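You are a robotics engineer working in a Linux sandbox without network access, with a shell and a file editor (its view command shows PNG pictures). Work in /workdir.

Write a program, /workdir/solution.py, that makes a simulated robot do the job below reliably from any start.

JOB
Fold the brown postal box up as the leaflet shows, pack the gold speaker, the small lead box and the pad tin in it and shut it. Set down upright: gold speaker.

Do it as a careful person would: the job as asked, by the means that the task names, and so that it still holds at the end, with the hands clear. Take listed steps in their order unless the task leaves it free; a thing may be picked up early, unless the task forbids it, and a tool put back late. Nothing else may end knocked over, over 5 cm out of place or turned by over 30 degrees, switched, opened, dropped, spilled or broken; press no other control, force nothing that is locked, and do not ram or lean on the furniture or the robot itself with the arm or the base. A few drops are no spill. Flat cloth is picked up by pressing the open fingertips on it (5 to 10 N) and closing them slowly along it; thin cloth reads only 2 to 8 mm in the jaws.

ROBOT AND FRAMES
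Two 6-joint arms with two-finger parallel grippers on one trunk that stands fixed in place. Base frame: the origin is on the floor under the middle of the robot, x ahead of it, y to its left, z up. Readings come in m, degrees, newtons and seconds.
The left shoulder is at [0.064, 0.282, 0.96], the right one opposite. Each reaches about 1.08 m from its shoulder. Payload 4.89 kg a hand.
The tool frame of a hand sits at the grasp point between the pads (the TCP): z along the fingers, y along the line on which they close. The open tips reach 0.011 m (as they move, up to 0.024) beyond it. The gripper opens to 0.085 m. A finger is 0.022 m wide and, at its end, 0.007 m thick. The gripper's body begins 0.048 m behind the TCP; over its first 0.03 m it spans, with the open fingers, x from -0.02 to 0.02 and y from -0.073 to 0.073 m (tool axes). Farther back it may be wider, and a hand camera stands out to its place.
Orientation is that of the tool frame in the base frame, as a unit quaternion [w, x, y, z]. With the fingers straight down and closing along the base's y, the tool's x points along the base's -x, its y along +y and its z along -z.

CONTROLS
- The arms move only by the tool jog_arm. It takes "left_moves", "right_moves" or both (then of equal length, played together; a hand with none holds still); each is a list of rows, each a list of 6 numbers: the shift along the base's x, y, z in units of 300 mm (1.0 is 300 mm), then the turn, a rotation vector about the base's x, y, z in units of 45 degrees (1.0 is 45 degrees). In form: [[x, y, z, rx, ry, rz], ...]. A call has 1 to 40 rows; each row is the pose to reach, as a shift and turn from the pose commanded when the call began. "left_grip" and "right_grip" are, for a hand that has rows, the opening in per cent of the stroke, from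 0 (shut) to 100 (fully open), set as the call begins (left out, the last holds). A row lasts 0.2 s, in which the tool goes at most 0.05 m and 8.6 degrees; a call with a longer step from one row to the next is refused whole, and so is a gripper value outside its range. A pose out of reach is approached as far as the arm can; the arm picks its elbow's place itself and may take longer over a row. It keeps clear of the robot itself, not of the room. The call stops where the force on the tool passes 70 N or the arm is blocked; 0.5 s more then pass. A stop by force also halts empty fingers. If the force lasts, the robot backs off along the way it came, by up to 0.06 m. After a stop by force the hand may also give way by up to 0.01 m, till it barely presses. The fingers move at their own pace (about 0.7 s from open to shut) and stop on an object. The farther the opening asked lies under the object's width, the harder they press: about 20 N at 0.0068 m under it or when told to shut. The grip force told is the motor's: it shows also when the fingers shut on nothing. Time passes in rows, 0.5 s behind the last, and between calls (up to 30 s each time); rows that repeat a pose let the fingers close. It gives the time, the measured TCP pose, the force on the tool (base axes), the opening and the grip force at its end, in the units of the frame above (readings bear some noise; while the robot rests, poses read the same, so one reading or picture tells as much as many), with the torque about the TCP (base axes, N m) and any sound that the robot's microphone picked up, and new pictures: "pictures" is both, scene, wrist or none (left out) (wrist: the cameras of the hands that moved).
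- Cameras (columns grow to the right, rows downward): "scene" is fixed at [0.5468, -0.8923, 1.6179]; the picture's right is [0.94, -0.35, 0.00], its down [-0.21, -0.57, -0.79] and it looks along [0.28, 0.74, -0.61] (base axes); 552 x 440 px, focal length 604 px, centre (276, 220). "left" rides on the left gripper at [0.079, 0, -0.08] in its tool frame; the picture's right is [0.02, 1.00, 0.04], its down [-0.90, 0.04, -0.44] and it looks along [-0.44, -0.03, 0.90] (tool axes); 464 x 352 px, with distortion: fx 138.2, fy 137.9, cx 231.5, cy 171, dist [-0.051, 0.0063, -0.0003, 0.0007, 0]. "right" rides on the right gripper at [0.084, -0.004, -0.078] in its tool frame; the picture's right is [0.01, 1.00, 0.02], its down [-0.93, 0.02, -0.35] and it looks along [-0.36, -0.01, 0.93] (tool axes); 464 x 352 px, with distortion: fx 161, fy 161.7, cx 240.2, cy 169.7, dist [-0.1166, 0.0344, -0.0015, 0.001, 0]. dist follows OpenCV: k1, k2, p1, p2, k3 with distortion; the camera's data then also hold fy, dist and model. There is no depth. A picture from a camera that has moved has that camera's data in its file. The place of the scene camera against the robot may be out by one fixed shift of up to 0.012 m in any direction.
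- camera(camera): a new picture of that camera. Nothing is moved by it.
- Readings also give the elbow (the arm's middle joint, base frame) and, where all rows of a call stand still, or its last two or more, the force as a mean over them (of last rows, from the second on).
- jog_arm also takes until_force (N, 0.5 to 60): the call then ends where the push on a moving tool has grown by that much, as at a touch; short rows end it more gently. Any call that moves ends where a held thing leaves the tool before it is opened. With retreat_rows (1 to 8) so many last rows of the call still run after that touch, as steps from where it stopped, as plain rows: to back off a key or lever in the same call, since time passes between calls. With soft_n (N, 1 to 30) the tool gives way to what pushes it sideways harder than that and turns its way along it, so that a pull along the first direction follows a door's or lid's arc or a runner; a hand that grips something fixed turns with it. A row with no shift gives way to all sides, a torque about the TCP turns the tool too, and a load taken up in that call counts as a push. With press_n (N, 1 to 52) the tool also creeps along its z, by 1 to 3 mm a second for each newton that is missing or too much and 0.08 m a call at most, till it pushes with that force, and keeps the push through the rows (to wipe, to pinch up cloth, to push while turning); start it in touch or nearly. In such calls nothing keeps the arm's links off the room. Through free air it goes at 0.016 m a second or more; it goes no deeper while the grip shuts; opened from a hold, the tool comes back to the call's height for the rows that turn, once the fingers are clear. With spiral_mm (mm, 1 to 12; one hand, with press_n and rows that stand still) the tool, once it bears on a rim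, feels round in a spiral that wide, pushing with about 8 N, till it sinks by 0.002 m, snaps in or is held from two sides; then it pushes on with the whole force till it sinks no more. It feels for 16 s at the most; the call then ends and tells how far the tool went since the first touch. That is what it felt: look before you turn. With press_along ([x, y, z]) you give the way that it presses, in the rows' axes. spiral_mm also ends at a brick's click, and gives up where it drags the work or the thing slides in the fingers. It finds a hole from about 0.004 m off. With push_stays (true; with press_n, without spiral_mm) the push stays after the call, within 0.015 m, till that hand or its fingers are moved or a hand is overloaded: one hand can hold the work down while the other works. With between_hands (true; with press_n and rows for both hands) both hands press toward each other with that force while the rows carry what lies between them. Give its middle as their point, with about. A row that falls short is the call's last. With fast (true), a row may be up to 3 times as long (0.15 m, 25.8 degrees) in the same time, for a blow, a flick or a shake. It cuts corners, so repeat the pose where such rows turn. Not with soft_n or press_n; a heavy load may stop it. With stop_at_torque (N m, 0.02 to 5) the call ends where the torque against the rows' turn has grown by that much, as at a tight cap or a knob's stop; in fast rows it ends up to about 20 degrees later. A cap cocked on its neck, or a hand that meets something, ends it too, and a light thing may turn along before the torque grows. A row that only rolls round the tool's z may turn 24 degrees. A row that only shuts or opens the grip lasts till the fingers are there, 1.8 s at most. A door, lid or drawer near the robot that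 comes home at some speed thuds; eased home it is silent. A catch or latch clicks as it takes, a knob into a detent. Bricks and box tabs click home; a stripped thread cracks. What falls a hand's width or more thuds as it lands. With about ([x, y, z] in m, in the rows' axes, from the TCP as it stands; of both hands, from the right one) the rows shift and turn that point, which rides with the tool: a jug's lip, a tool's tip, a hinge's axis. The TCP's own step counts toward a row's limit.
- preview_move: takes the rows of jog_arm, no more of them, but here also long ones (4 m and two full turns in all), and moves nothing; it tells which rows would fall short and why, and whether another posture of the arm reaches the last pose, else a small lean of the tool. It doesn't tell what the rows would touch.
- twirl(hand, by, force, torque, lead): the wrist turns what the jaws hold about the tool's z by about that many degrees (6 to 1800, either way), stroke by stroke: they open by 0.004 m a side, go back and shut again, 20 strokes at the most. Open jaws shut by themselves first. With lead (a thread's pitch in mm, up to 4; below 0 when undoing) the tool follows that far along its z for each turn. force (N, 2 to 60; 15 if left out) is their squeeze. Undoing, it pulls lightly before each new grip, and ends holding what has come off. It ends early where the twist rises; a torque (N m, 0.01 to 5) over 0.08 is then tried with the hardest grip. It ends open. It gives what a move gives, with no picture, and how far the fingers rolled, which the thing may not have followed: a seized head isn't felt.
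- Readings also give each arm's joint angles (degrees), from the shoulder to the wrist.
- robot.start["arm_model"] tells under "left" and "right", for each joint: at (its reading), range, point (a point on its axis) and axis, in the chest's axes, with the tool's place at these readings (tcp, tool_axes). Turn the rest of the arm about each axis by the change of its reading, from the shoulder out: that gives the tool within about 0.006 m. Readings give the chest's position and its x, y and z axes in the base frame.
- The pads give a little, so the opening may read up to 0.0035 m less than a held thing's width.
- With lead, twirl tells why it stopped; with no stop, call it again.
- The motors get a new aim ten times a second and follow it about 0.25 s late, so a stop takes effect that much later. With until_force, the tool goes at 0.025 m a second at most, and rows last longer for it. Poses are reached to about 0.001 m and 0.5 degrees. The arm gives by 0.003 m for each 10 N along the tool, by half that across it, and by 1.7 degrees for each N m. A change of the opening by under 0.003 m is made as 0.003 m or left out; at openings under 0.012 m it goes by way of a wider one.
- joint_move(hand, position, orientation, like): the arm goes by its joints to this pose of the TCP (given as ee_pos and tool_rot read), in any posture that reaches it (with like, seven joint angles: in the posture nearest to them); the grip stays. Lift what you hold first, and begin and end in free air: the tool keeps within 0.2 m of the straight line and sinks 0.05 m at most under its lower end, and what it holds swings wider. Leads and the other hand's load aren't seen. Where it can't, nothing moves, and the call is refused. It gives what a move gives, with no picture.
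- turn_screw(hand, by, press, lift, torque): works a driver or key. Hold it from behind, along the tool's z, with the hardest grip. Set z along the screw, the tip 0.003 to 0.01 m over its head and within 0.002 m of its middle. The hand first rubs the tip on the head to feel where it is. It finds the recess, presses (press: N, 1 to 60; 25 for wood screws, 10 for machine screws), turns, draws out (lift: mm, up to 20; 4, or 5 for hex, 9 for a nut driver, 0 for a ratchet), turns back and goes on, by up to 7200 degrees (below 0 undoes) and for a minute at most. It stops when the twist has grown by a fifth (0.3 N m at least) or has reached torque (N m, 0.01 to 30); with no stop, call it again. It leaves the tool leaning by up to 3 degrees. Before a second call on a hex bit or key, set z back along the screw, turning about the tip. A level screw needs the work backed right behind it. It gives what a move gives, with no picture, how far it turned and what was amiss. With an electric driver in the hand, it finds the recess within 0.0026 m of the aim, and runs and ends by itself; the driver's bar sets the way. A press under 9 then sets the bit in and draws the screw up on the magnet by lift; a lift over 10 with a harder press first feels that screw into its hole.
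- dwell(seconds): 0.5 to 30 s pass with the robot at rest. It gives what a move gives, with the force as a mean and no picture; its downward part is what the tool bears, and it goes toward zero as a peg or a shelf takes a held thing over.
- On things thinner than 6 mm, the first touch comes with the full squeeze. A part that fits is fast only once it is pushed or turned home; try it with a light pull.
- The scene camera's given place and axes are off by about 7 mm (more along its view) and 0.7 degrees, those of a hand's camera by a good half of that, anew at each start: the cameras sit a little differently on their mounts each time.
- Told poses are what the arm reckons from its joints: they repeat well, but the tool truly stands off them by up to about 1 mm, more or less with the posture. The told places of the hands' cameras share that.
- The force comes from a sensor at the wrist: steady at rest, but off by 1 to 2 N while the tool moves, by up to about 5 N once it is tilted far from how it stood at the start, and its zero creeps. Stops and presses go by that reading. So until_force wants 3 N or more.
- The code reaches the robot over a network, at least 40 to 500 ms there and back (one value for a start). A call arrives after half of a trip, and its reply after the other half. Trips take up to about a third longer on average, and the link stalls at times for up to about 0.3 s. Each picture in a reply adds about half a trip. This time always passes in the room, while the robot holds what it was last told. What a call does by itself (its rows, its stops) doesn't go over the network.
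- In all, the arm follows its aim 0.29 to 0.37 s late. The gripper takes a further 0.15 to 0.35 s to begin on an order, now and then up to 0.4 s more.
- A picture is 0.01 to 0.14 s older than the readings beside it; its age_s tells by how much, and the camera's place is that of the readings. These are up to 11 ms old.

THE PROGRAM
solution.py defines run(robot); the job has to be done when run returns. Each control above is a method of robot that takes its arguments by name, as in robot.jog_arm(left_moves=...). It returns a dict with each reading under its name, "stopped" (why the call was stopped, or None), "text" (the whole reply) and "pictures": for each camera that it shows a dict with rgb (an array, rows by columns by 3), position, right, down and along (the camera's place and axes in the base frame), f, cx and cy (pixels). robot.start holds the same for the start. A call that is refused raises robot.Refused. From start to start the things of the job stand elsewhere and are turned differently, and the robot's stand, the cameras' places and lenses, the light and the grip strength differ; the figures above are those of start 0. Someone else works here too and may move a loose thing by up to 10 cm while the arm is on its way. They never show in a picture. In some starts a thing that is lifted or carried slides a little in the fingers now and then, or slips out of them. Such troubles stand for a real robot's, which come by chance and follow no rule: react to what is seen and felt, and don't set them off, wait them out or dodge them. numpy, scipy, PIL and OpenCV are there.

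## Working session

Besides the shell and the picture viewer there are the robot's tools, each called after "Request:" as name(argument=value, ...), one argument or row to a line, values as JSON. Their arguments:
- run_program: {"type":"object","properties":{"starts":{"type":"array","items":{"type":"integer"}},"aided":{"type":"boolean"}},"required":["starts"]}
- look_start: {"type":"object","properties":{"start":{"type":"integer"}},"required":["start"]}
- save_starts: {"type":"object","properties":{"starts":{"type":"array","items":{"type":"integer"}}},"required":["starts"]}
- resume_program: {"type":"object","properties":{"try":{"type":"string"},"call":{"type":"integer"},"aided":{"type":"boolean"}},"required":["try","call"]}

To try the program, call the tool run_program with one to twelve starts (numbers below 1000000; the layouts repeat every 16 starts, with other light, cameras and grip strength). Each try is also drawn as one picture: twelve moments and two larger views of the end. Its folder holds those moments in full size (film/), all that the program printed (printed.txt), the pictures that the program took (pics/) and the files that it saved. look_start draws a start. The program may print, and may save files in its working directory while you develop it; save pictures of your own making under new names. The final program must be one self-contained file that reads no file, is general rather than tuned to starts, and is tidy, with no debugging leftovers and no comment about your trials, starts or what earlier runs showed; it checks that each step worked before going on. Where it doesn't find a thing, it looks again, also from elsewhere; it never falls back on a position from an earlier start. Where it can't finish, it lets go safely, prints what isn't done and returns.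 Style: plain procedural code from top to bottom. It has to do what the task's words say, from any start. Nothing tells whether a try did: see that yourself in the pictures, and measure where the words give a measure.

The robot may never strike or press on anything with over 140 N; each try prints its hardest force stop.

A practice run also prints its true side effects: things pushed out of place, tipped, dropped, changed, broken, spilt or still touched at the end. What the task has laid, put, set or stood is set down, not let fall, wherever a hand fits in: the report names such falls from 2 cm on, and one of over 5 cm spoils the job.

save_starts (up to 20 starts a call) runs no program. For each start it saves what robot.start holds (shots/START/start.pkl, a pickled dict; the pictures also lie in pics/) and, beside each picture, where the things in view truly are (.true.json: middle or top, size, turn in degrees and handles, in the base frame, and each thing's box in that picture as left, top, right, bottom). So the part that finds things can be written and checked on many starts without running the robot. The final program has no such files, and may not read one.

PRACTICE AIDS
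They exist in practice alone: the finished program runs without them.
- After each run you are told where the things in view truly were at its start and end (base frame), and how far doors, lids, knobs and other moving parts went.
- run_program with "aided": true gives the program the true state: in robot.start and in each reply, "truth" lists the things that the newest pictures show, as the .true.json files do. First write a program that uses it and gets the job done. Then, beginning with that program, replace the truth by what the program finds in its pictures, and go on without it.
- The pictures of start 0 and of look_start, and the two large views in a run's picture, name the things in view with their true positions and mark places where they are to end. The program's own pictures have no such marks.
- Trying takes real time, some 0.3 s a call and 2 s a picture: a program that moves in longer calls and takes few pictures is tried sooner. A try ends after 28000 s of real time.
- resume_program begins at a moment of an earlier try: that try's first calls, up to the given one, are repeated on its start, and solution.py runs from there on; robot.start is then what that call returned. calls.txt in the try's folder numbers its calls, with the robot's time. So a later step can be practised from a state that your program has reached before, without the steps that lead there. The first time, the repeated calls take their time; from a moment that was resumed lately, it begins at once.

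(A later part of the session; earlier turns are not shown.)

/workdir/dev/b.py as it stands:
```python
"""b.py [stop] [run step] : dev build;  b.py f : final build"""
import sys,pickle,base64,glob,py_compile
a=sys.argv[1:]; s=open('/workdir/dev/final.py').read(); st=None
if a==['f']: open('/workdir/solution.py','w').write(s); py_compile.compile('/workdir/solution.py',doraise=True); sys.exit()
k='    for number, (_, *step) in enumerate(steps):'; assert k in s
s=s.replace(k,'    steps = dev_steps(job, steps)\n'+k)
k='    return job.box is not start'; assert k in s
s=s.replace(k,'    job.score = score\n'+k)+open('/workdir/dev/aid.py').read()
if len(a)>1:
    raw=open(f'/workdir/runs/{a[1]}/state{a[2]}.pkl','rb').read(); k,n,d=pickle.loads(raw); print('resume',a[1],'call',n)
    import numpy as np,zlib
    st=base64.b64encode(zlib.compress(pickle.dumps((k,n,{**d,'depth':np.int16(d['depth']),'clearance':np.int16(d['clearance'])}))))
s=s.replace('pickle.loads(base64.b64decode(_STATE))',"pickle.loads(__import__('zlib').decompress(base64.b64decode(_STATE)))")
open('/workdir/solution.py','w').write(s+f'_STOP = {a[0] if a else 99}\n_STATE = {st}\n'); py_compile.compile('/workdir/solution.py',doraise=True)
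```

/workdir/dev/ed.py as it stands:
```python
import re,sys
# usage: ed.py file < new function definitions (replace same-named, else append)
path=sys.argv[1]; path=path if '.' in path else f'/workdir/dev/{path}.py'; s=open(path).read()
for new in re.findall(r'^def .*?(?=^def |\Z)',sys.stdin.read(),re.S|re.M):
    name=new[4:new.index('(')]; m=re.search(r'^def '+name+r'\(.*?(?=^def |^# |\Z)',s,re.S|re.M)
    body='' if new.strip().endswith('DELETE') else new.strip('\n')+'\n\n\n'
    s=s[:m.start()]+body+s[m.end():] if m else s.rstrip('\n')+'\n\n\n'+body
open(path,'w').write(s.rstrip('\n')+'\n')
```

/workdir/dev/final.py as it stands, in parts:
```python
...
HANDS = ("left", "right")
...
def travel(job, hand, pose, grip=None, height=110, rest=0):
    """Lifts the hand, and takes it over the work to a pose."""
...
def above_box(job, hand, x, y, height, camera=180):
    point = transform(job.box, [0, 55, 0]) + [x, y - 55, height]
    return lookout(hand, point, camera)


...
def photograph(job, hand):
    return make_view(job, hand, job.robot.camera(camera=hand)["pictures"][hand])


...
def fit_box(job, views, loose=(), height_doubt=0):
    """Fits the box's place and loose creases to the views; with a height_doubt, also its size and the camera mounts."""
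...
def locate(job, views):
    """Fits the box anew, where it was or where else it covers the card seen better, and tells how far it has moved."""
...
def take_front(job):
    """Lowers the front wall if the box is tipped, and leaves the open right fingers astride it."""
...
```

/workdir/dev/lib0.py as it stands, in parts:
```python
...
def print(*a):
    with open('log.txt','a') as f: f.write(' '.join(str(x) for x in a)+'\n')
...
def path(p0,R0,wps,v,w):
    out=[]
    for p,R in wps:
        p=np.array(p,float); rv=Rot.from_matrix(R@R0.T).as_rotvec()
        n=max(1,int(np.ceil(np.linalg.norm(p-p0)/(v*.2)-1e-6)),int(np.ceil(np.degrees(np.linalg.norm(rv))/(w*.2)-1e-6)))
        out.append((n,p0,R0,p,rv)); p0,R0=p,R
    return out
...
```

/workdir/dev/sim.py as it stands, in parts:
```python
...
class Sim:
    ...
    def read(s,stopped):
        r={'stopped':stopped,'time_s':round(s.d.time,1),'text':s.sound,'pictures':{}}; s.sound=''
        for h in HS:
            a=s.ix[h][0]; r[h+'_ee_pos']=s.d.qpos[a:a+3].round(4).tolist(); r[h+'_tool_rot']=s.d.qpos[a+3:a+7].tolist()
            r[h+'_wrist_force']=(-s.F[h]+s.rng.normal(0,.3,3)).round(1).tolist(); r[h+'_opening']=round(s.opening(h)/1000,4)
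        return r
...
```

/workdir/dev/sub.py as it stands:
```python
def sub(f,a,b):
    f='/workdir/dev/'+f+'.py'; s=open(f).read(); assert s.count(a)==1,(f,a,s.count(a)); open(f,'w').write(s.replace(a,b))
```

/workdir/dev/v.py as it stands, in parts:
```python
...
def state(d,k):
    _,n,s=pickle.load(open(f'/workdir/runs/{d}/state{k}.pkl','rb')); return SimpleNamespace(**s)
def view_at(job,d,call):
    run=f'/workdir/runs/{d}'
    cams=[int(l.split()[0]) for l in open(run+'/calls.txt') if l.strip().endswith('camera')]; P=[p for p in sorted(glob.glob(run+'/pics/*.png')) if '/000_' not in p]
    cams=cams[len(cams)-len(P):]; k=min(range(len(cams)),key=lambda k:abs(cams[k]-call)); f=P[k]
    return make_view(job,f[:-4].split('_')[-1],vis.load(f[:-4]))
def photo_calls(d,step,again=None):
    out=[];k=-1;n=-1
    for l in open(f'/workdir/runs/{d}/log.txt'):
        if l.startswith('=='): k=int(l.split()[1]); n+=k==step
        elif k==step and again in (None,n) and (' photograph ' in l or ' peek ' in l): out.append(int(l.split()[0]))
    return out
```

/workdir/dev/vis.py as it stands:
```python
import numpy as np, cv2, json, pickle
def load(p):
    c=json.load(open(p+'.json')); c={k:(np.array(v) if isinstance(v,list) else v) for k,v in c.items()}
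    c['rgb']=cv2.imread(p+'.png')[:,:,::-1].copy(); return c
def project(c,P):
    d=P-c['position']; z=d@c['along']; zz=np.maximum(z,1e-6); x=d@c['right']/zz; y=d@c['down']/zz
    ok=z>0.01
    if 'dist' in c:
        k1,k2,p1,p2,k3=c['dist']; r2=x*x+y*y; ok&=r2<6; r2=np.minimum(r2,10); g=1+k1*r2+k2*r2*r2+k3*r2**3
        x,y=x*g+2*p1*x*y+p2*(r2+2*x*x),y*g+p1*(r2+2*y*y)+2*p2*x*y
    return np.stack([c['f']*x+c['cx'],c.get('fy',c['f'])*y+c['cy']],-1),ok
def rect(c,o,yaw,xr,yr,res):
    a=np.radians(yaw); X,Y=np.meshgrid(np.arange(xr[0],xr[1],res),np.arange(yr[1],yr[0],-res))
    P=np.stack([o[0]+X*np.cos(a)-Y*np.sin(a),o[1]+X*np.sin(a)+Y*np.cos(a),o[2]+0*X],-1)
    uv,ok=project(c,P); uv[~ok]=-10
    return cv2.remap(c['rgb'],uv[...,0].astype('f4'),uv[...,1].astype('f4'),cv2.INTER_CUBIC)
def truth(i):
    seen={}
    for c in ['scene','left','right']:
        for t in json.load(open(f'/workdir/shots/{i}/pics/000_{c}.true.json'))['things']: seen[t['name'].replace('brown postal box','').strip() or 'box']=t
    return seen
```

View /workdir/tmp/a.png

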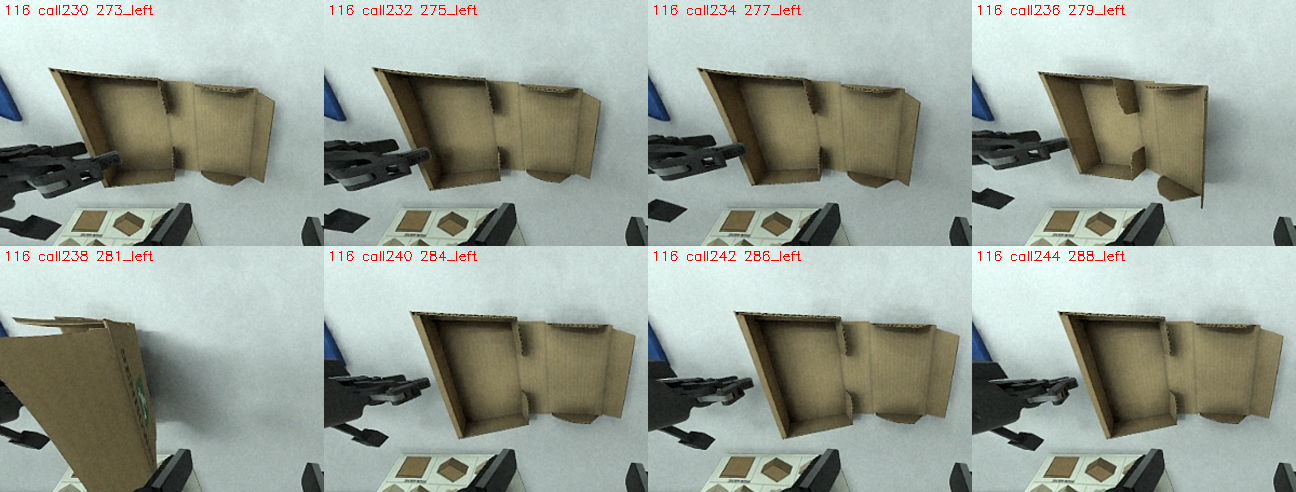

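```bash
cd /workdir && python3 dev/ed.py final <<'E'
def stand_box(job):
    """Lowers the box, which tips while its lid is held down, back onto its floor."""
    travel(job, "left", above_box(job, "left", 0, 290, 260), 85)
    for _ in range(3):
        travel(job, "right", above_box(job, "right", 60, -30, 190), 85, height=180, rest=1)
        if locate(job, [photograph(job, hand) for hand in HANDS]) == np.inf:
            break
        if job.folds["tipped"] < 12:
            del job.folds["tipped"]
            return True
        take_front(job)
    return False
E
python3 - <<'E'
exec(open('/workdir/dev/v.py').read())
for d in '060_start116','063_start127','063_start132','060_start117','060_start113','060_start123':
    job=state(d,7); b=job.box; out=[]
    for k in photo_calls(d,6)[1:]:
        job.box=b; f=dict(job.folds); n=fit_box(job,[view_at(job,d,k)],list(f)); out.append((n,(job.box-b)[:2,3].round().tolist(),round(job.folds['tipped']))); job.folds=f
    print(d,out[-1])
for p in sorted(glob.glob('/workdir/runs/06[03]_*')):
    d=p.split('/')[-1]; print(d[9:],int(d[9:])%16,round((state(d,8).box-state(d,7).box)[1,3]),end=' | ')
E
python3 dev/l.py 060_start116 6 6 h | tail -4 | cut -c1-300
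```

```text
060_start116 (np.int64(150), [-0.0, -2.0], 32)
063_start127 (np.int64(160), [0.0, -2.0], 29)
063_start132 (np.int64(164), [-1.0, -0.0], 28)
060_start117 (np.int64(143), [1.0, -1.0], 24)
060_start113 (np.int64(132), [0.0, -1.0], 27)
060_start123 (np.int64(161), [0.0, -2.0], 31)
112 0 -1 | 113 1 0 | 114 2 0 | 115 3 -1 | 116 4 82 | 117 5 -2 | 118 6 1 | 119 7 1 | 120 8 1 | 121 9 0 | 122 10 1 | 123 11 0 | 124 12 1 | 125 13 1 | 126 14 0 | 127 15 74 | 128 0 -2 | 129 1 2 | 130 2 0 | 132 4 1 | 136 8 3 | 137 9 0 | 140 12 0 | 142 14 0 | 214 lift_edge 485.8 L [-2,3,5] r [0,2,24]
215 press 487.3 L [0,3,4] r [0,3,24]; L [1,4,3] r [0,2,24]; L [0,11,3] e[1,3,1] r [0,2,25]
218 lift_edge 493.4 L [0,2,-2] r [0,2,25]; L r [0,2,25]
222 push_over 505.2 L [1,3,0] r [0,2,25]; L r [0,2,25] #R flap 55
```

```bash
cd /workdir && python3 - <<'E'
import sys; sys.path.insert(0,'dev')
from sub import sub
sub('final','np.linspace(58, 0, 13)','np.linspace(job.folds.get("tipped", 30) + 16, 0, 11)')
E
python3 dev/b.py 8 060_start116 7
```

```text
resume 060_start116 call 226
```

Request:
resume_program(
  try="060_start116",
  call=226,
  aided=true,
)

```text
start 116: the program ran to its end; ended at 550 s after 18 calls; force stops 0; side effects: none; picture: runs/065_start116/film.png
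truly, at the start (base frame, m): brown postal box middle [0.503, 0.137, 0.748], turned -81.0 degrees; gold speaker middle [0.526, -0.134, 0.777], turned -94.0 degrees; brown postal box inside top [0.505, 0.137, 0.75], turned -81.0 degrees; small lead box middle [0.477, -0.213, 0.766], turned -127.0 degrees; pad tin middle [0.455, -0.267, 0.762], turned -150.0 degrees; brown postal box back wall middle [0.603, 0.153, 0.748], turned to -0.0 degrees (shut 90.0, open 0.0); brown postal box left side middle [0.483, 0.265, 0.748], turned to -0.0 degrees (shut 90.0, open 0.0); brown postal box left back ear middle [0.576, 0.28, 0.748], turned to 0.0 degrees (shut 90.0, open 0.0); brown postal box front wall middle [0.404, 0.121, 0.748], turned to -0.0 degrees (shut 90.0, open 0.0); brown postal box right side middle [0.524, 0.008, 0.748], turned to -0.0 degrees (shut 90.0, open 0.0); brown postal box right back ear middle [0.618, 0.024, 0.748], turned to 0.0 degrees (shut 90.0, open 0.0); brown postal box lid middle [0.697, 0.168, 0.748], turned to -0.0 degrees (shut 90.0, open 0.0); spray bottle middle [0.687, -0.329, 0.881], turned -142.0 degrees; brown postal box wall top middle [0.369, 0.115, 0.748], turned to -0.0 degrees (shut 90.0, open 0.0); brown postal box left front ear middle [0.389, 0.25, 0.748], turned to -0.0 degrees (shut 90.0, open 0.0); brown postal box right front ear middle [0.43, -0.007, 0.748], turned to -0.0 degrees (shut 90.0, open 0.0)
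truly, at the end (base frame, m): brown postal box middle [0.58, 0.213, 0.748], turned -2.0 degrees; gold speaker middle [0.526, -0.134, 0.777], turned -94.0 degrees; brown postal box inside top [0.58, 0.214, 0.75], turned -2.0 degrees; small lead box middle [0.477, -0.213, 0.766], turned -127.0 degrees; brown postal box lid flap middle [0.59, 0.447, 0.874], turned to 52.0 degrees (shut 90.0, open 0.0); brown postal box wall top middle [0.577, 0.147, 0.812], turned to 89.8 degrees (shut 90.0, open 0.0); brown postal box right side middle [0.678, 0.208, 0.78], turned to 89.6 degrees (shut 90.0, open 0.0); brown postal box inner wall middle [0.577, 0.151, 0.78], turned to 89.6 degrees (shut 90.0, open 0.0); brown postal box front wall middle [0.577, 0.144, 0.78], turned to 89.6 degrees (shut 90.0, open 0.0); brown postal box right back ear middle [0.652, 0.277, 0.78], turned to 84.7 degrees (shut 90.0, open 0.0); brown postal box left front ear middle [0.509, 0.15, 0.78], turned to 89.6 degrees (shut 90.0, open 0.0); brown postal box right lid wing middle [0.678, 0.377, 0.836], turned to 96.5 degrees (shut 90.0, open 0.0); brown postal box back wall middle [0.584, 0.308, 0.765], turned to 31.5 degrees (shut 90.0, open 0.0); brown postal box lid middle [0.588, 0.39, 0.814], turned to -0.3 degrees (shut 90.0, open 0.0); brown postal box left lid wing middle [0.497, 0.384, 0.836], turned to 96.9 degrees (shut 90.0, open 0.0); brown postal box left back ear middle [0.514, 0.283, 0.78], turned to 84.8 degrees (shut 90.0, open 0.0)
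truly, parts that move: brown postal box back wall turns from 90 (shut) to 0 (open) degrees: -0 at the start, -0 to 32.2 on the way, 31.5 at the end; brown postal box left side turns from 90 (shut) to 0 (open) degrees: -0 at the start, -0 to 89.7 on the way, 89.7 at the end; brown postal box left back ear turns from 90 (shut) to 0 (open) degrees: 0 at the start, 0 to 84.9 on the way, 84.8 at the end; brown postal box front wall turns from 90 (shut) to 0 (open) degrees: -0 at the start, -0 to 89.6 on the way, 89.6 at the end; brown postal box right side turns from 90 (shut) to 0 (open) degrees: -0 at the start, -0 to 89.6 on the way, 89.6 at the end; brown postal box right back ear turns from 90 (shut) to 0 (open) degrees: 0 at the start, 0 to 84.8 on the way, 84.7 at the end; brown postal box lid turns from 90 (shut) to 0 (open) degrees: -0 at the start, -0.3 to -0 on the way, -0.3 at the end; brown postal box wall top turns from 90 (shut) to 0 (open) degrees: -0 at the start, -0 to 91.7 on the way, 89.8 at the end
```

```bash
cd /workdir && python3 dev/l.py 065 7 8 | sed -E 's/\] [-0-9,]{30,}/]/g' | cut -c1-500; python3 dev/b.py f; python3 dev/lint.py; python3 dev/b.py
```

```text
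##### 065_start116
== 7 stand the box on its floor call 226 > [-0,-8,-36,-0.3] 31 t92 f90 i88 rs90 nfe90 rbe85 ns90 nbe85 b31 flap52 nw97 rw97 #F 192 [-1,1,-36,-0.8] #S 0.63 #F 274 [-1,-9,-36,-0.4] #F 276 [-1,-9,-36,-0.4] #S 0.92 #d1
234 take_front 531.8 R; R o54.8; R o30.0; R o10.0; R; R [-1,0,2] o9.6g23; R o40.4 > [0,-0,-0,-0.4] t90 i90 #F 241 [-1,0,-0,-0.7] #S 0.76 #F 202 [-1,1,-0,-0.8] #S 0.62 #F 84 [-30,12,-0,-17.2] #d2
== 8 pack the gold speaker call 244
unused: ['run']
```

```bash
cd /workdir && python3 dev/b.py f && python3 dev/lint.py; wc -l solution.py && diff solution.py dev/final.py && echo same; cp dev/final.py old2/final_066.py
```

```text
unused: ['run']
1185 solution.py
same
```

```bash
cd /workdir && sed -n 1,420p dev/final.py
```

```text
"""Folds the postal box as the leaflet shows, packs the three items into it and shuts it.

Lengths are in mm, angles in degrees and poses are 4 x 4 matrices. The frame of the box has its origin under the middle
of the floor panel, x along the front wall and y toward the lid; L, W and H are its length, width and height.
"""
import re
from itertools import product
from types import SimpleNamespace

import cv2
import numpy as np
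from scipy.ndimage import gaussian_filter1d, grey_erosion, map_coordinates
from scipy.spatial.transform import Rotation

HANDS = ("left", "right")
SHOULDERS = {"left": np.array([60, 420, 960]), "right": np.array([60, -420, 960])}
OPEN = {"left": 85, "right": 85}
DOWN = np.array([0, 0, -1])
CARD = 3.0
CELL = 5
ITEMS = {"gold speaker": SimpleNamespace(round=True, frail=False, widths=(48, 48), height=50, hold=26),
         "small lead box": SimpleNamespace(round=False, frail=True, widths=(36, 46), height=30, hold=15),
         "pad tin": SimpleNamespace(round=True, frail=False, widths=(42, 42), height=24, hold=10)}


# Geometry

def sin(angle):
    return np.sin(np.radians(angle))


def cos(angle):
    return np.cos(np.radians(angle))


def polar(radius, angle):
    return radius * np.array([cos(angle), 0, sin(angle)])


def shift(x, y, z):
    pose = np.eye(4)
    pose[:3, 3] = x, y, z
    return pose


def turn(axis, angle):
    pose = np.eye(4)
    i, j = {"x": (1, 2), "y": (2, 0), "z": (0, 1)}[axis]
    pose[i, i] = pose[j, j] = cos(angle)
    pose[j, i] = sin(angle)
    pose[i, j] = -sin(angle)
    return pose


def up(pose, height):
    return shift(0, 0, height) @ pose


def transform(pose, points):
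    return np.asarray(points) @ pose[:3, :3].T + pose[:3, 3]


def heading(pose):
    return np.degrees(np.arctan2(pose[1, 0], pose[0, 0]))


def distance(a, b):
    return np.linalg.norm((a - b)[:3, 3])


def apart(a, b):
    """The farthest that a point near the box lies from itself in these two poses."""
    return np.linalg.norm((a - b)[:2, 3]) + 100 * np.linalg.norm((a - b)[:2, 0])


def turn_between(a, b):
    return Rotation.from_matrix(b[:3, :3] @ a[:3, :3].T).as_rotvec(degrees=True)


def blend(a, b, part):
    pose = a + (b - a) * part
    pose[:3, :3] = Rotation.from_rotvec(turn_between(a, b) * part, degrees=True).as_matrix() @ a[:3, :3]
    return pose


# Moving the hands

def tip_length(gap):
    """How far the fingertips stand beyond the TCP at this opening."""
    return np.sqrt(57.5 ** 2 - (gap / 2 - 5.6) ** 2) - 33.2


def fingers(gap, camera):
    """TCP pose of a hand pointing down, with the middle of its fingertips at the origin."""
    return shift(0, 0, tip_length(gap)) @ turn("z", camera) @ turn("x", 180)


def measured(job, hand):
    w, x, y, z = job.reply[hand + "_tool_rot"]
    pose = shift(*1000 * np.array(job.reply[hand + "_ee_pos"]))
    pose[:3, :3] = Rotation.from_quat([x, y, z, w]).as_matrix()
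    return pose


def force(job, hand):
    return np.array(job.reply[hand + "_wrist_force"])


def opening(job, hand):
    return 1000 * job.reply[hand + "_opening"]


def wrist(hand, pose):
    """Place of the wrist, counted from the arm's shoulder."""
    return transform(pose, [0, 0, -242]) - SHOULDERS[hand]


def spare_reach(hand, pose):
    """How much farther the arm could stretch at this pose."""
    x, y, z = wrist(hand, pose)
    return 820 - np.hypot(np.hypot(x, y) - 105, z)


def body_room(hand, pose):
    """How much nearer the wrist could come to the robot's body at this pose."""
    return np.hypot(*wrist(hand, pose)[:2]) - 288


def hand_room(pose, gap, points):
    """How far the nearest of the points lies outside a hand with this pose and opening."""
    x, y, z = transform(np.linalg.inv(pose @ shift(0, 0, tip_length(gap))), points).T
    half_x, half_y = np.interp(-z, [35, 65, 95], [11, 20, 38]), gap / 2 + np.interp(-z, [0, 35, 48], [7, 12, 31])
    return np.max([abs(x) - half_x, abs(y) - half_y, z], axis=0).min()


def wrist_roll(hand, pose):
    """The angle of the arm's last joint at this pose."""
    x, y, _ = wrist(hand, pose)
    pan = np.arctan2(y, x) + np.sign(SHOULDERS[hand][1]) * np.arcsin(133 / max(133, np.hypot(x, y)))
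    return (heading(pose) - np.degrees(pan)) % 360 - 180


def reachable(hand, pose):
    """The pose, leaned about the fingertips as little as the arm needs to get there."""
    x, y, _ = wrist(hand, pose)
    tips = shift(*transform(pose, [0, 0, 20])) @ turn("z", np.degrees(np.arctan2(y, x)))
    for lean in sorted(range(-20, 21), key=abs):
        leaned = tips @ turn("y", lean) @ np.linalg.inv(tips) @ pose
        if spare_reach(hand, leaned) > 3 and body_room(hand, leaned) > 0:
            return leaned
    return pose


def within_reach(hand, pose):
    """The pose, drawn toward the shoulder till the arm reaches it with ease."""
    while spare_reach(hand, pose) < 30:
        pose = shift(*-0.02 * wrist(hand, pose)[:2], 0) @ pose
    return pose


def lookout(hand, point, camera=180):
    """Pose from which the open hand's camera looks down from about this point."""
    return within_reach(hand, shift(*point) @ fingers(85, camera))


def jog(job, rows, grips, options):
    """One call of jog_arm. A stop takes the push off a resting hand, so that push is restored."""
    call = dict(options)
    for hand, poses in rows.items():
        start, job.aim[hand] = job.aim[hand], poses[-1]
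        call[hand + "_moves"] = [np.r_[(p - start)[:3, 3] / 300, turn_between(start, p) / 45].tolist() for p in poses]
        if grips.get(hand) is not None:
            call[hand + "_grip"] = min(100.0, grips[hand] / 0.85)
    reply = job.reply = job.robot.jog_arm(**call)
    job.sounds += "".join(re.findall("heard:.*", reply["text"]))
    if reply["stopped"] or "out of reach" in reply["text"]:
        wanted = dict(job.aim)
        job.aim.update({hand: measured(job, hand) for hand in (HANDS if reply["stopped"] else rows)})
        for hand in set(HANDS) - set(rows):
            if "held thing left" in reply["text"] and distance(wanted[hand], job.aim[hand]) > 2:
                move(job, hand, [wanted[hand]], speed=40)
    return reply


def move_hands(job, paths, grips=None, speed=200, rest=0, **options):
    """Takes the hands through their poses. False after a touch that was asked for; raises if a hand can't go on."""
    rows = {hand: [job.aim[hand]] for hand in paths}
    for goals in zip(*paths.values()):
        starts, goals = [rows[hand][-1] for hand in paths], [reachable(hand, goal) for hand, goal in zip(paths, goals)]
        count = 1 + int(max(max(distance(a, b) / (0.2 * speed), np.linalg.norm(turn_between(a, b)) / 8.4)
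                            for a, b in zip(starts, goals)))
        for hand, a, b in zip(paths, starts, goals):
            rows[hand] += [blend(a, b, (k + 1) / count) for k in range(count)]
    rows = {hand: poses[1:] + poses[-1:] * rest for hand, poses in rows.items()}
    repeats = 3
    while any(rows.values()):
        reply = jog(job, {hand: poses[:40] for hand, poses in rows.items()}, grips or {}, options)
        row = re.search(r"(stopped in|out of reach.*?) row (\d+).*", reply["text"])
        done = int(row[2]) if row else 40
        if "held thing left" in reply["text"] and job.picked_at is None:
            repeats -= 1
            done -= repeats > 0
        elif reply["stopped"] and "as was asked" in reply["text"]:
            return False
        elif reply["stopped"] or any(float(gap) > 0.012 for gap in re.findall(r"short by ([\d.]+) m", reply["text"])):
            raise RuntimeError(row[0] if row else reply["stopped"])
        else:
            grips = None
        rows = {hand: poses[done:] for hand, poses in rows.items()}
    return True


def move(job, hand, path, grip=None, **options):
    return move_hands(job, {hand: path}, {hand: grip}, **options)


def route(job, hand, pose, height):
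    """A way to the pose over this height above the table, on which the wrist rolls the way that it can."""
    start, goal = (up(p, max(0, job.box[2, 3] + height + tip_length(0) - p[2, 3])) for p in (job.aim[hand], pose))
    roll = wrist_roll(hand, goal) - wrist_roll(hand, start)
    return [start, blend(start @ turn("z", -roll / 2), goal @ turn("z", roll / 2), 0.5), goal, pose]


def travel(job, hand, pose, grip=None, height=110, rest=0):
    """Lifts the hand, and takes it over the work to a pose."""
    start, *way = route(job, hand, pose, height)
    if distance(job.aim[hand], start) > 1:
        move(job, hand, [start], rest=1)
        if distance(job.aim[hand], measured(job, hand)) > 2.5:
            job.aim[hand] = measured(job, hand)
    move(job, hand, way, grip, rest=rest)


def press(job, hand, direction, push, first, limit):
    """Advances by first, then stepwise up to limit, till the hand pushes this hard; tells whether it does."""
    start, free = job.aim[hand], force(job, hand)
    depth = first
    while depth <= limit:
        move(job, hand, [shift(*depth * direction) @ start], speed=40, rest=2)
        missing = push - (free - force(job, hand)) @ direction
        if missing < 0.2 * push:
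            return True
        depth += max(1.5, missing / 2.2)
    return False


# The model of the box

def set_size(job, length, width, height):
    job.L, job.W, job.H = length, width, height
    job.lid, job.flap = width - 9.8, height - 7.5


def panels(job):
    """Frame and outline of each panel of the box as it is folded now."""
    L, W, H, lid, flap = job.L, job.W, job.H, job.lid, job.flap

    def strip(length, half, taper=0):
        return [(0, -half), (length, taper - half), (length, half - taper), (0, half)]
    plan = [("front", "floor", 0, -W / 2, -90, strip(H, L / 2)),
            ("top", "front", H, 0, 0, strip(6.6, L / 2 - 4)),
            ("inner", "top", 6.6, 0, 0, strip(H - 1.5, L / 2 - 4)),
            ("back", "floor", 0, W / 2, 90, strip(H, L / 2)),
            ("lid", "back", H, 0, 0, strip(lid, L / 2 - 5)),
            ("flap", "lid", lid, 0, 0, strip(flap, L / 2 - 10, 11))]
    for side in -1, 1:
        curve = [(0, .05), (.3, .105), (.6, .24), (.82, .39), (1, .55), (1, .78), (0, .95)]
        plan += [(("side", side), "floor", side * L / 2, 0, 90 - 90 * side, strip(H, W / 2 - 3.5)),
                 (("tab", side), "inner", H - 1.5, side * 0.285 * L, 0, strip(3, 0.095 * L)),
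                 (("wing", side), "lid", 0, side * (5 - L / 2), -90 * side, [(a * flap, side * b * lid) for a, b in curve])]
        for end, ear in (-1, 0.31 * L), (1, 60.5):
            shape = [(0, 2.5), (ear, 2.5), (ear, H - 11), (0.68 * ear, H - 2), (0, H - 2)]
            plan.append((("ear", side, end), ("side", side), 0, side * end * (W / 2 - 3.5), 90 * side * end,
                         [(a, -side * end * b) for a, b in shape]))
    floor = job.box @ shift(0, W / 2, CARD / 2) @ turn("x", -job.folds.get("tipped", 0)) @ shift(0, -W / 2, 0)
    found = {"floor": (floor, np.array(strip(L, W / 2)) - [L / 2, 0])}
    for name, parent, x, y, outward, outline in plan:
        angle = max(job.folds.get(name, 0), -0.4 * job.folds.get(parent, 0))
        found[name] = found[parent][0] @ shift(x, y, 0) @ turn("z", outward) @ turn("y", -angle), np.array(outline)
    return found


def faces(job):
    """Both faces of every panel, as polygons in the base frame."""
    return [transform(frame, np.c_[outline, np.full(len(outline), level)])
            for frame, outline in panels(job).values() for level in (-CARD / 2, CARD / 2)]


def borders(polygons, count=12):
    """Points along the edges of each polygon."""
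    parts = np.arange(count)[:, None] / count
    return [(p[:, None] + (np.roll(p, -1, 0) - p)[:, None] * parts).reshape(-1, 3) for p in polygons]


def crease_frame(job, x, y, outward):
    """Frame on a crease of the box: y along the crease, x outward across the flat panel."""
    return job.box @ shift(x, y, 0) @ turn("z", outward)


def side_frame(job, side):
    return crease_frame(job, side * job.L / 2, job.W / 2 - 30, 90 - 90 * side)


def front_point(job, wall, bend, reach):
    """Point on the outside of the inner wall, from the front crease, with the wall raised and bent over so far."""
    return polar(job.H, wall) + polar(6.6, wall + bend / 2) + polar(reach, wall + bend) + polar(CARD / 2, wall + bend - 90) + [0, 0, CARD / 2]


def front_rim(job, x):
    return job.box @ shift(x, -job.W / 2 + 3.3, job.H + CARD)


def wall_grip(job):
    """Pose in which the right hand pinches the double front wall."""
    return front_rim(job, 20) @ shift(0, 0, -39) @ fingers(10, 0)


def lid_point(job, angle, reach):
    """Point on the lid, from the back crease, with the back wall and the lid turned by this angle in all."""
    return polar(job.H, np.clip(angle - job.folds["lid"], 20, 90)) + polar(reach, angle) + [0, 0, CARD / 2]


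def above_box(job, hand, x, y, height, camera=180):
    point = transform(job.box, [0, 55, 0]) + [x, y - 55, height]
    return lookout(hand, point, camera)


# Seeing

def warmth(colours):
    return (colours[..., 0] - colours[..., 2]) / (colours[..., 0] + colours[..., 2] + 20)


def make_view(job, hand, picture):
    """The picture with its camera's data, its colours against the table's, and where it shows card (1) or not (-1)."""
    pose = shift(*1000 * np.array(picture["position"]))
    pose[:3, :3] = Rotation.from_matrix(np.transpose([picture["right"], picture["down"], picture["along"]])).as_matrix()
    image = np.float32(picture["rgb"])
    part = image[:2 * len(image) // 3].reshape(-1, 3)
    light = part[:, 1] + part[:, 2]
    colours = image / job.white.setdefault(hand, np.median(part[light >= np.percentile(light, 55)], axis=0))
    card = np.where((warmth(150 * colours) > 0.12) & (colours[..., 0] > 0.2), 1, -1 * (colours.max(-1) > 0.4))
    return SimpleNamespace(hand=hand, pose=pose, image=image, colours=colours, card=np.float32(card),
                           focal=np.array([picture["f"], picture.get("fy", picture["f"])]),
                           centre=np.array([picture["cx"], picture["cy"]]) - 0.5, dist=picture.get("dist", [0] * 5))


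def photograph(job, hand):
    return make_view(job, hand, job.robot.camera(camera=hand)["pictures"][hand])


def look_down(job, hand, x, y, height, camera):
    travel(job, hand, above_box(job, hand, x, y, height, camera), rest=1)
    return photograph(job, hand)


def stand_back(job):
    """Takes both hands up clear of the box, and gives their views of it."""
    ways = {hand: route(job, hand, above_box(job, hand, 30, y, 235), 235) for hand, y in zip(HANDS, (220, -100))}
    move_hands(job, {hand: ways[hand][:1] for hand in HANDS}, speed=120)
    move_hands(job, {hand: ways[hand][1:] for hand in HANDS}, OPEN, rest=1)
    return [photograph(job, hand) for hand in HANDS]


def project(job, view, points):
    """Pixels of points in the base frame; points out of sight land far outside the picture."""
    mount = job.mount[view.hand]
    local = (transform(np.linalg.inv(view.pose), points) - mount[:3]) @ Rotation.from_rotvec(mount[3:], degrees=True).as_matrix()
    x, y = np.moveaxis(local[..., :2] / np.maximum(local[..., 2:], 1), -1, 0).clip(-9, 9)
    k1, k2, p1, p2, k3 = view.dist
    square = x * x + y * y
    gain = 1 + square * (k1 + square * (k2 + square * k3))
    bent = np.stack([x * gain + 2 * p1 * x * y + p2 * (square + 2 * x * x),
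                     y * gain + 2 * p2 * x * y + p1 * (square + 2 * y * y)], -1)
    return np.where(((square < 5) & (local[..., 2] > 10))[..., None], bent * view.focal + view.centre, -999)


def sample(image, pixels):
    return cv2.remap(image, np.float32(pixels), None, cv2.INTER_LINEAR)


def silhouette(job, view, polygons, zoom=1):
    mask = np.zeros(np.multiply(view.image.shape[:2], zoom), np.uint8)
    for border in borders(polygons):
        pixels = project(job, view, border)
        pixels = pixels[pixels[:, 0] != -999]
        if len(pixels) > 2:
            cv2.fillPoly(mask, [np.int32(16 * zoom * pixels)], 1, shift=4)
    return mask


def coverage(job, views):
    """By how many pixels the modelled box covers more card than other things."""
    return sum(np.sum(silhouette(job, view, faces(job)) * (view.card - 0.2)) for view in views)


def match_edges(job, view, reach):
    """Pairs points on the outline of the modelled box with the card's edge within reach (mm) of them."""
    polygons = faces(job)
    points = np.vstack(borders(polygons))
    pixels = project(job, view, points)
    along = np.roll(pixels, -1, 0) - pixels
    normal = along[:, ::-1] * [1, -1] / (np.linalg.norm(along, axis=1, keepdims=True) + 1e-9)
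    mask = cv2.morphologyEx(silhouette(job, view, polygons, 6), cv2.MORPH_CLOSE, np.ones((19, 19)))
    ahead, behind = (sample(mask, 6 * (pixels + way * normal)[None])[0] for way in (0.25, -0.25))
    normal[ahead > behind] *= -1
    index = np.flatnonzero((ahead != behind) & ((np.arange(len(points)) + 1) % 12 > 2))
    if not len(index):
        return index, pixels[index], normal[index]
    scale = view.focal[0] / np.linalg.norm(job.box[:3, 3] - view.pose[:3, 3])
    steps = np.arange(-int(4 * reach * scale) - 12, int(4 * reach * scale) + 13) / 4
    colours = sample(view.image, pixels[index, None] + normal[index, None] * steps[:, None])
    inside, outside = colours[:, :-20], colours[:, 20:]
    rise = gaussian_filter1d(colours[..., 2], 2.5, order=1)[:, 10:-10]
    rise *= warmth(inside) - warmth(outside) > 0.08
    rise *= (outside[..., 2] > 1.15 * inside[..., 2]) & (inside[..., 0] > 0.25 * outside[..., 0])
    best = rise[:, 1:-1].argmax(1) + 1
    before, peak, after = (rise[np.arange(len(index)), best + k] for k in (-1, 0, 1))
    good = (np.minimum(before, after) > 0) & (peak >= np.maximum(before, after))
    offset = steps[best + 10] + (after - before) / (8 * (2 * peak - before - after) + 1e-9)
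```

Request:
run_program(
  starts=[143,144,145,147,148,149,150,151,152,153,155,157],
)

```text
start 143: the program ran to its end; ended at 677 s after 320 calls; force stops 0; side effects: none; picture: runs/066_start143/film.png
truly, at the start (base frame, m): brown postal box middle [0.505, 0.265, 0.734], turned -64.0 degrees; gold speaker middle [0.596, -0.143, 0.76], turned -105.0 degrees; brown postal box inside top [0.507, 0.266, 0.735], turned -64.0 degrees; small lead box middle [0.566, -0.072, 0.751], turned 71.0 degrees; pad tin middle [0.562, 0.006, 0.749], turned -163.0 degrees; order tray middle [0.581, -0.087, 0.738], turned -170.0 degrees; brown postal box left lid wing middle [0.632, 0.455, 0.734], turned to 0.0 degrees (shut 90.0, open 0.0); brown postal box left back ear middle [0.533, 0.421, 0.734], turned to 0.0 degrees (shut 90.0, open 0.0); brown postal box lid middle [0.68, 0.35, 0.734], turned to -0.0 degrees (shut 90.0, open 0.0); brown postal box lid flap middle [0.76, 0.39, 0.734], turned to -0.0 degrees (shut 90.0, open 0.0); brown postal box back wall middle [0.595, 0.309, 0.734], turned to -0.0 degrees (shut 90.0, open 0.0); brown postal box left side middle [0.449, 0.38, 0.734], turned to -0.0 degrees (shut 90.0, open 0.0); spray bottle middle [0.832, -0.267, 0.867], turned -165.0 degrees; brown postal box right front ear middle [0.478, 0.109, 0.734], turned to -0.0 degrees (shut 90.0, open 0.0); brown postal box right lid wing middle [0.733, 0.249, 0.734], turned to 0.0 degrees (shut 90.0, open 0.0); brown postal box right side middle [0.562, 0.15, 0.734], turned to -0.0 degrees (shut 90.0, open 0.0)
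truly, at the end (base frame, m): brown postal box wall top middle [0.543, 0.218, 0.797], turned to 89.9 degrees (shut 90.0, open 0.0); brown postal box lid middle [0.544, 0.29, 0.795], turned to 93.7 degrees (shut 90.0, open 0.0); brown postal box front wall middle [0.543, 0.215, 0.766], turned to 89.6 degrees (shut 90.0, open 0.0); brown postal box inner wall middle [0.543, 0.222, 0.766], turned to 89.5 degrees (shut 90.0, open 0.0); brown postal box lid flap middle [0.543, 0.227, 0.766], turned to 86.2 degrees (shut 90.0, open 0.0); brown postal box right side middle [0.64, 0.281, 0.766], turned to 89.7 degrees (shut 90.0, open 0.0); brown postal box left lid wing middle [0.455, 0.29, 0.772], turned to 96.1 degrees (shut 90.0, open 0.0); brown postal box back wall middle [0.546, 0.352, 0.766], turned to 88.1 degrees (shut 90.0, open 0.0); brown postal box left side middle [0.448, 0.285, 0.766], turned to 89.7 degrees (shut 90.0, open 0.0); order tray middle [0.58, -0.088, 0.738], turned -170.0 degrees; postal box leaflet middle [0.982, 0.147, 0.865], turned -97.0 degrees
truly, parts that move: brown postal box left lid wing turns from 90 (shut) to 0 (open) degrees: 0 at the start, 0 to 172 on the way, 96.1 at the end; brown postal box left back ear turns from 90 (shut) to 0 (open) degrees: 0 at the start, -74.2 to 156.4 on the way, 89.5 at the end; brown postal box lid turns from 90 (shut) to 0 (open) degrees: -0 at the start, -0.3 to 93.7 on the way, 93.7 at the end; brown postal box lid flap turns from 90 (shut) to 0 (open) degrees: -0 at the start, -18.4 to 112.1 on the way, 86.2 at the end; brown postal box back wall turns from 90 (shut) to 0 (open) degrees: -0 at the start, -1 to 90.4 on the way, 88.1 at the end; brown postal box left side turns from 90 (shut)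 to 0 (open) degrees: -0 at the start, -0 to 160.1 on the way, 89.7 at the end; brown postal box right front ear turns from 90 (shut) to 0 (open) degrees: -0 at the start, -71.3 to 154.4 on the way, 89.6 at the end; brown postal box right lid wing turns from 90 (shut) to 0 (open) degrees: 0 at the start, 0 to 172 on the way, 96.2 at the end

start 144: the program ran to its end; ended at 715 s after 341 calls; force stops 0; side effects: none; picture: runs/066_start144/film.png
truly, at the start (base frame, m): brown postal box middle [0.802, 0.245, 0.74], turned -25.0 degrees; gold speaker middle [0.851, -0.245, 0.768], turned 43.0 degrees; brown postal box inside top [0.803, 0.247, 0.741], turned -25.0 degrees; small lead box middle [0.845, -0.144, 0.758], turned -14.0 degrees; pad tin middle [0.846, -0.035, 0.755], turned 138.0 degrees; brown postal box left front ear middle [0.651, 0.217, 0.74], turned to -0.0 degrees (shut 90.0, open 0.0); brown postal box left side middle [0.689, 0.298, 0.74], turned to -0.0 degrees (shut 90.0, open 0.0); brown postal box left back ear middle [0.727, 0.38, 0.74], turned to 0.0 degrees (shut 90.0, open 0.0); brown postal box front wall middle [0.762, 0.16, 0.74], turned to -0.0 degrees (shut 90.0, open 0.0); brown postal box wall top middle [0.748, 0.129, 0.74], turned to 0.0 degrees (shut 90.0, open 0.0); brown postal box inner wall middle [0.734, 0.099, 0.74], turned to 0.0 degrees (shut 90.0, open 0.0); brown postal box back wall middle [0.842, 0.331, 0.74], turned to -0.0 degrees (shut 90.0, open 0.0); brown postal box left lid wing middle [0.779, 0.462, 0.74], turned to 0.0 degrees (shut 90.0, open 0.0); brown postal box lid middle [0.88, 0.412, 0.74], turned to -0.0 degrees (shut 90.0, open 0.0); brown postal box right front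 ear middle [0.877, 0.111, 0.74], turned to -0.0 degrees (shut 90.0, open 0.0)
truly, at the end (base frame, m): brown postal box wall top middle [0.735, 0.06, 0.801], turned to 87.1 degrees (shut 90.0, open 0.0); brown postal box lid middle [0.738, 0.128, 0.798], turned to 94.7 degrees (shut 90.0, open 0.0); brown postal box front wall middle [0.735, 0.056, 0.77], turned to 89.5 degrees (shut 90.0, open 0.0); brown postal box inner wall middle [0.735, 0.064, 0.771], turned to 92.2 degrees (shut 90.0, open 0.0); brown postal box lid flap middle [0.735, 0.068, 0.769], turned to 85.1 degrees (shut 90.0, open 0.0); brown postal box right side middle [0.833, 0.116, 0.77], turned to 89.7 degrees (shut 90.0, open 0.0); brown postal box back wall middle [0.741, 0.186, 0.77], turned to 88.1 degrees (shut 90.0, open 0.0); brown postal box left side middle [0.643, 0.125, 0.77], turned to 89.7 degrees (shut 90.0, open 0.0); order tray middle [0.853, -0.141, 0.745], turned 177.0 degrees
truly, parts that move: brown postal box left front ear turns from 90 (shut) to 0 (open) degrees: -0 at the start, -69 to 153 on the way, 89.6 at the end; brown postal box left side turns from 90 (shut) to 0 (open) degrees: -0 at the start, -0.1 to 158.3 on the way, 89.7 at the end; brown postal box left back ear turns from 90 (shut) to 0 (open) degrees: 0 at the start, -68.7 to 154.6 on the way, 89.5 at the end; brown postal box front wall turns from 90 (shut) to 0 (open) degrees: -0 at the start, -0.2 to 90.4 on the way, 89.5 at the end; brown postal box wall top turns from 90 (shut) to 0 (open) degrees: 0 at the start, -0.2 to 91.4 on the way, 87.1 at the end; brown postal box inner wall turns from 90 (shut) to 0 (open) degrees: 0 at the start, 0 to 111.8 on the way, 92.2 at the end; brown postal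 box back wall turns from 90 (shut) to 0 (open) degrees: -0 at the start, -1.6 to 90.5 on the way, 88.1 at the end; brown postal box left lid wing turns from 90 (shut) to 0 (open) degrees: 0 at the start, 0 to 172 on the way, 95.2 at the end

start 145: the program ran to its end; ended at 691 s after 339 calls; force stops 0; side effects: none; picture: runs/066_start145/film.png
truly, at the start (base frame, m): brown postal box middle [0.489, 0.056, 0.744], turned -64.0 degrees; gold speaker middle [0.48, -0.19, 0.772], turned 146.0 degrees; brown postal box inside top [0.49, 0.057, 0.745], turned -64.0 degrees; small lead box middle [0.564, -0.212, 0.761], turned -76.0 degrees; pad tin middle [0.642, -0.177, 0.759], turned -130.0 degrees; spray bottle middle [0.522, -0.475, 0.877], turned -133.0 degrees; brown postal box lid middle [0.659, 0.138, 0.744], turned to -0.0 degrees (shut 90.0, open 0.0); brown postal box lid flap middle [0.737, 0.176, 0.744], turned to -0.0 degrees (shut 90.0, open 0.0); brown postal box left lid wing middle [0.608, 0.251, 0.744], turned to 0.0 degrees (shut 90.0, open 0.0); brown postal box back wall middle [0.576, 0.098, 0.744], turned to -0.0 degrees (shut 90.0, open 0.0); brown postal box right lid wing middle [0.715, 0.028, 0.744], turned to 0.0 degrees (shut 90.0, open 0.0); postal box leaflet middle [0.906, 0.081, 0.875], turned -96.0 degrees; brown postal box left back ear middle [0.511, 0.219, 0.744], turned to 0.0 degrees (shut 90.0, open 0.0); order tray middle [0.569, -0.187, 0.748], turned 107.0 degrees; brown postal box right back ear middle [0.63, -0.027, 0.744], turned to 0.0 degrees (shut 90.0, open 0.0); brown postal box left side middle [0.429, 0.179, 0.744], turned to -0.0 degrees (shut 90.0, open 0.0)
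truly, at the end (base frame, m): brown postal box wall top middle [0.545, 0.098, 0.807], turned to 88.6 degrees (shut 90.0, open 0.0); brown postal box lid middle [0.547, 0.167, 0.804], turned to 94.6 degrees (shut 90.0, open 0.0); brown postal box front wall middle [0.545, 0.095, 0.776], turned to 89.6 degrees (shut 90.0, open 0.0); brown postal box inner wall middle [0.545, 0.102, 0.776], turned to 90.7 degrees (shut 90.0, open 0.0); brown postal box lid flap middle [0.545, 0.106, 0.774], turned to 85.2 degrees (shut 90.0, open 0.0); brown postal box right side middle [0.652, 0.156, 0.776], turned to 89.7 degrees (shut 90.0, open 0.0); brown postal box back wall middle [0.549, 0.226, 0.776], turned to 88.2 degrees (shut 90.0, open 0.0); brown postal box left lid wing middle [0.449, 0.169, 0.781], turned to 95.3 degrees (shut 90.0, open 0.0); brown postal box left side middle [0.442, 0.164, 0.776], turned to 89.7 degrees (shut 90.0, open 0.0); order tray middle [0.569, -0.187, 0.748], turned 107.0 degrees; postal box leaflet middle [0.906, 0.081, 0.875], turned -96.0 degrees
truly, parts that move: brown postal box lid turns from 90 (shut) to 0 (open) degrees: -0 at the start, -0.3 to 94.6 on the way, 94.6 at the end; brown postal box lid flap turns from 90 (shut) to 0 (open) degrees: -0 at the start, -17.8 to 108.5 on the way, 85.2 at the end; brown postal box left lid wing turns from 90 (shut) to 0 (open) degrees: 0 at the start, 0 to 172 on the way, 95.3 at the end; brown postal box back wall turns from 90 (shut) to 0 (open) degrees: -0 at the start, -0.5 to 90.4 on the way, 88.2 at the end; brown postal box right lid wing turns from 90 (shut) to 0 (open) degrees: 0 at the start, 0 to 172 on the way, 95.1 at the end; brown postal box left back ear turns from 90 (shut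) to 0 (open) degrees: 0 at the start, -72.3 to 155.7 on the way, 89.5 at the end; brown postal box right back ear turns from 90 (shut) to 0 (open) degrees: 0 at the start, -70.4 to 156.2 on the way, 89.5 at the end; brown postal box left side turns from 90 (shut) to 0 (open) degrees: -0 at the start, -0 to 159.5 on the way, 89.7 at the end

start 147: the program ran to its end; ended at 845 s after 331 calls; force stops 0; side effects: none; picture: runs/066_start147/film.png
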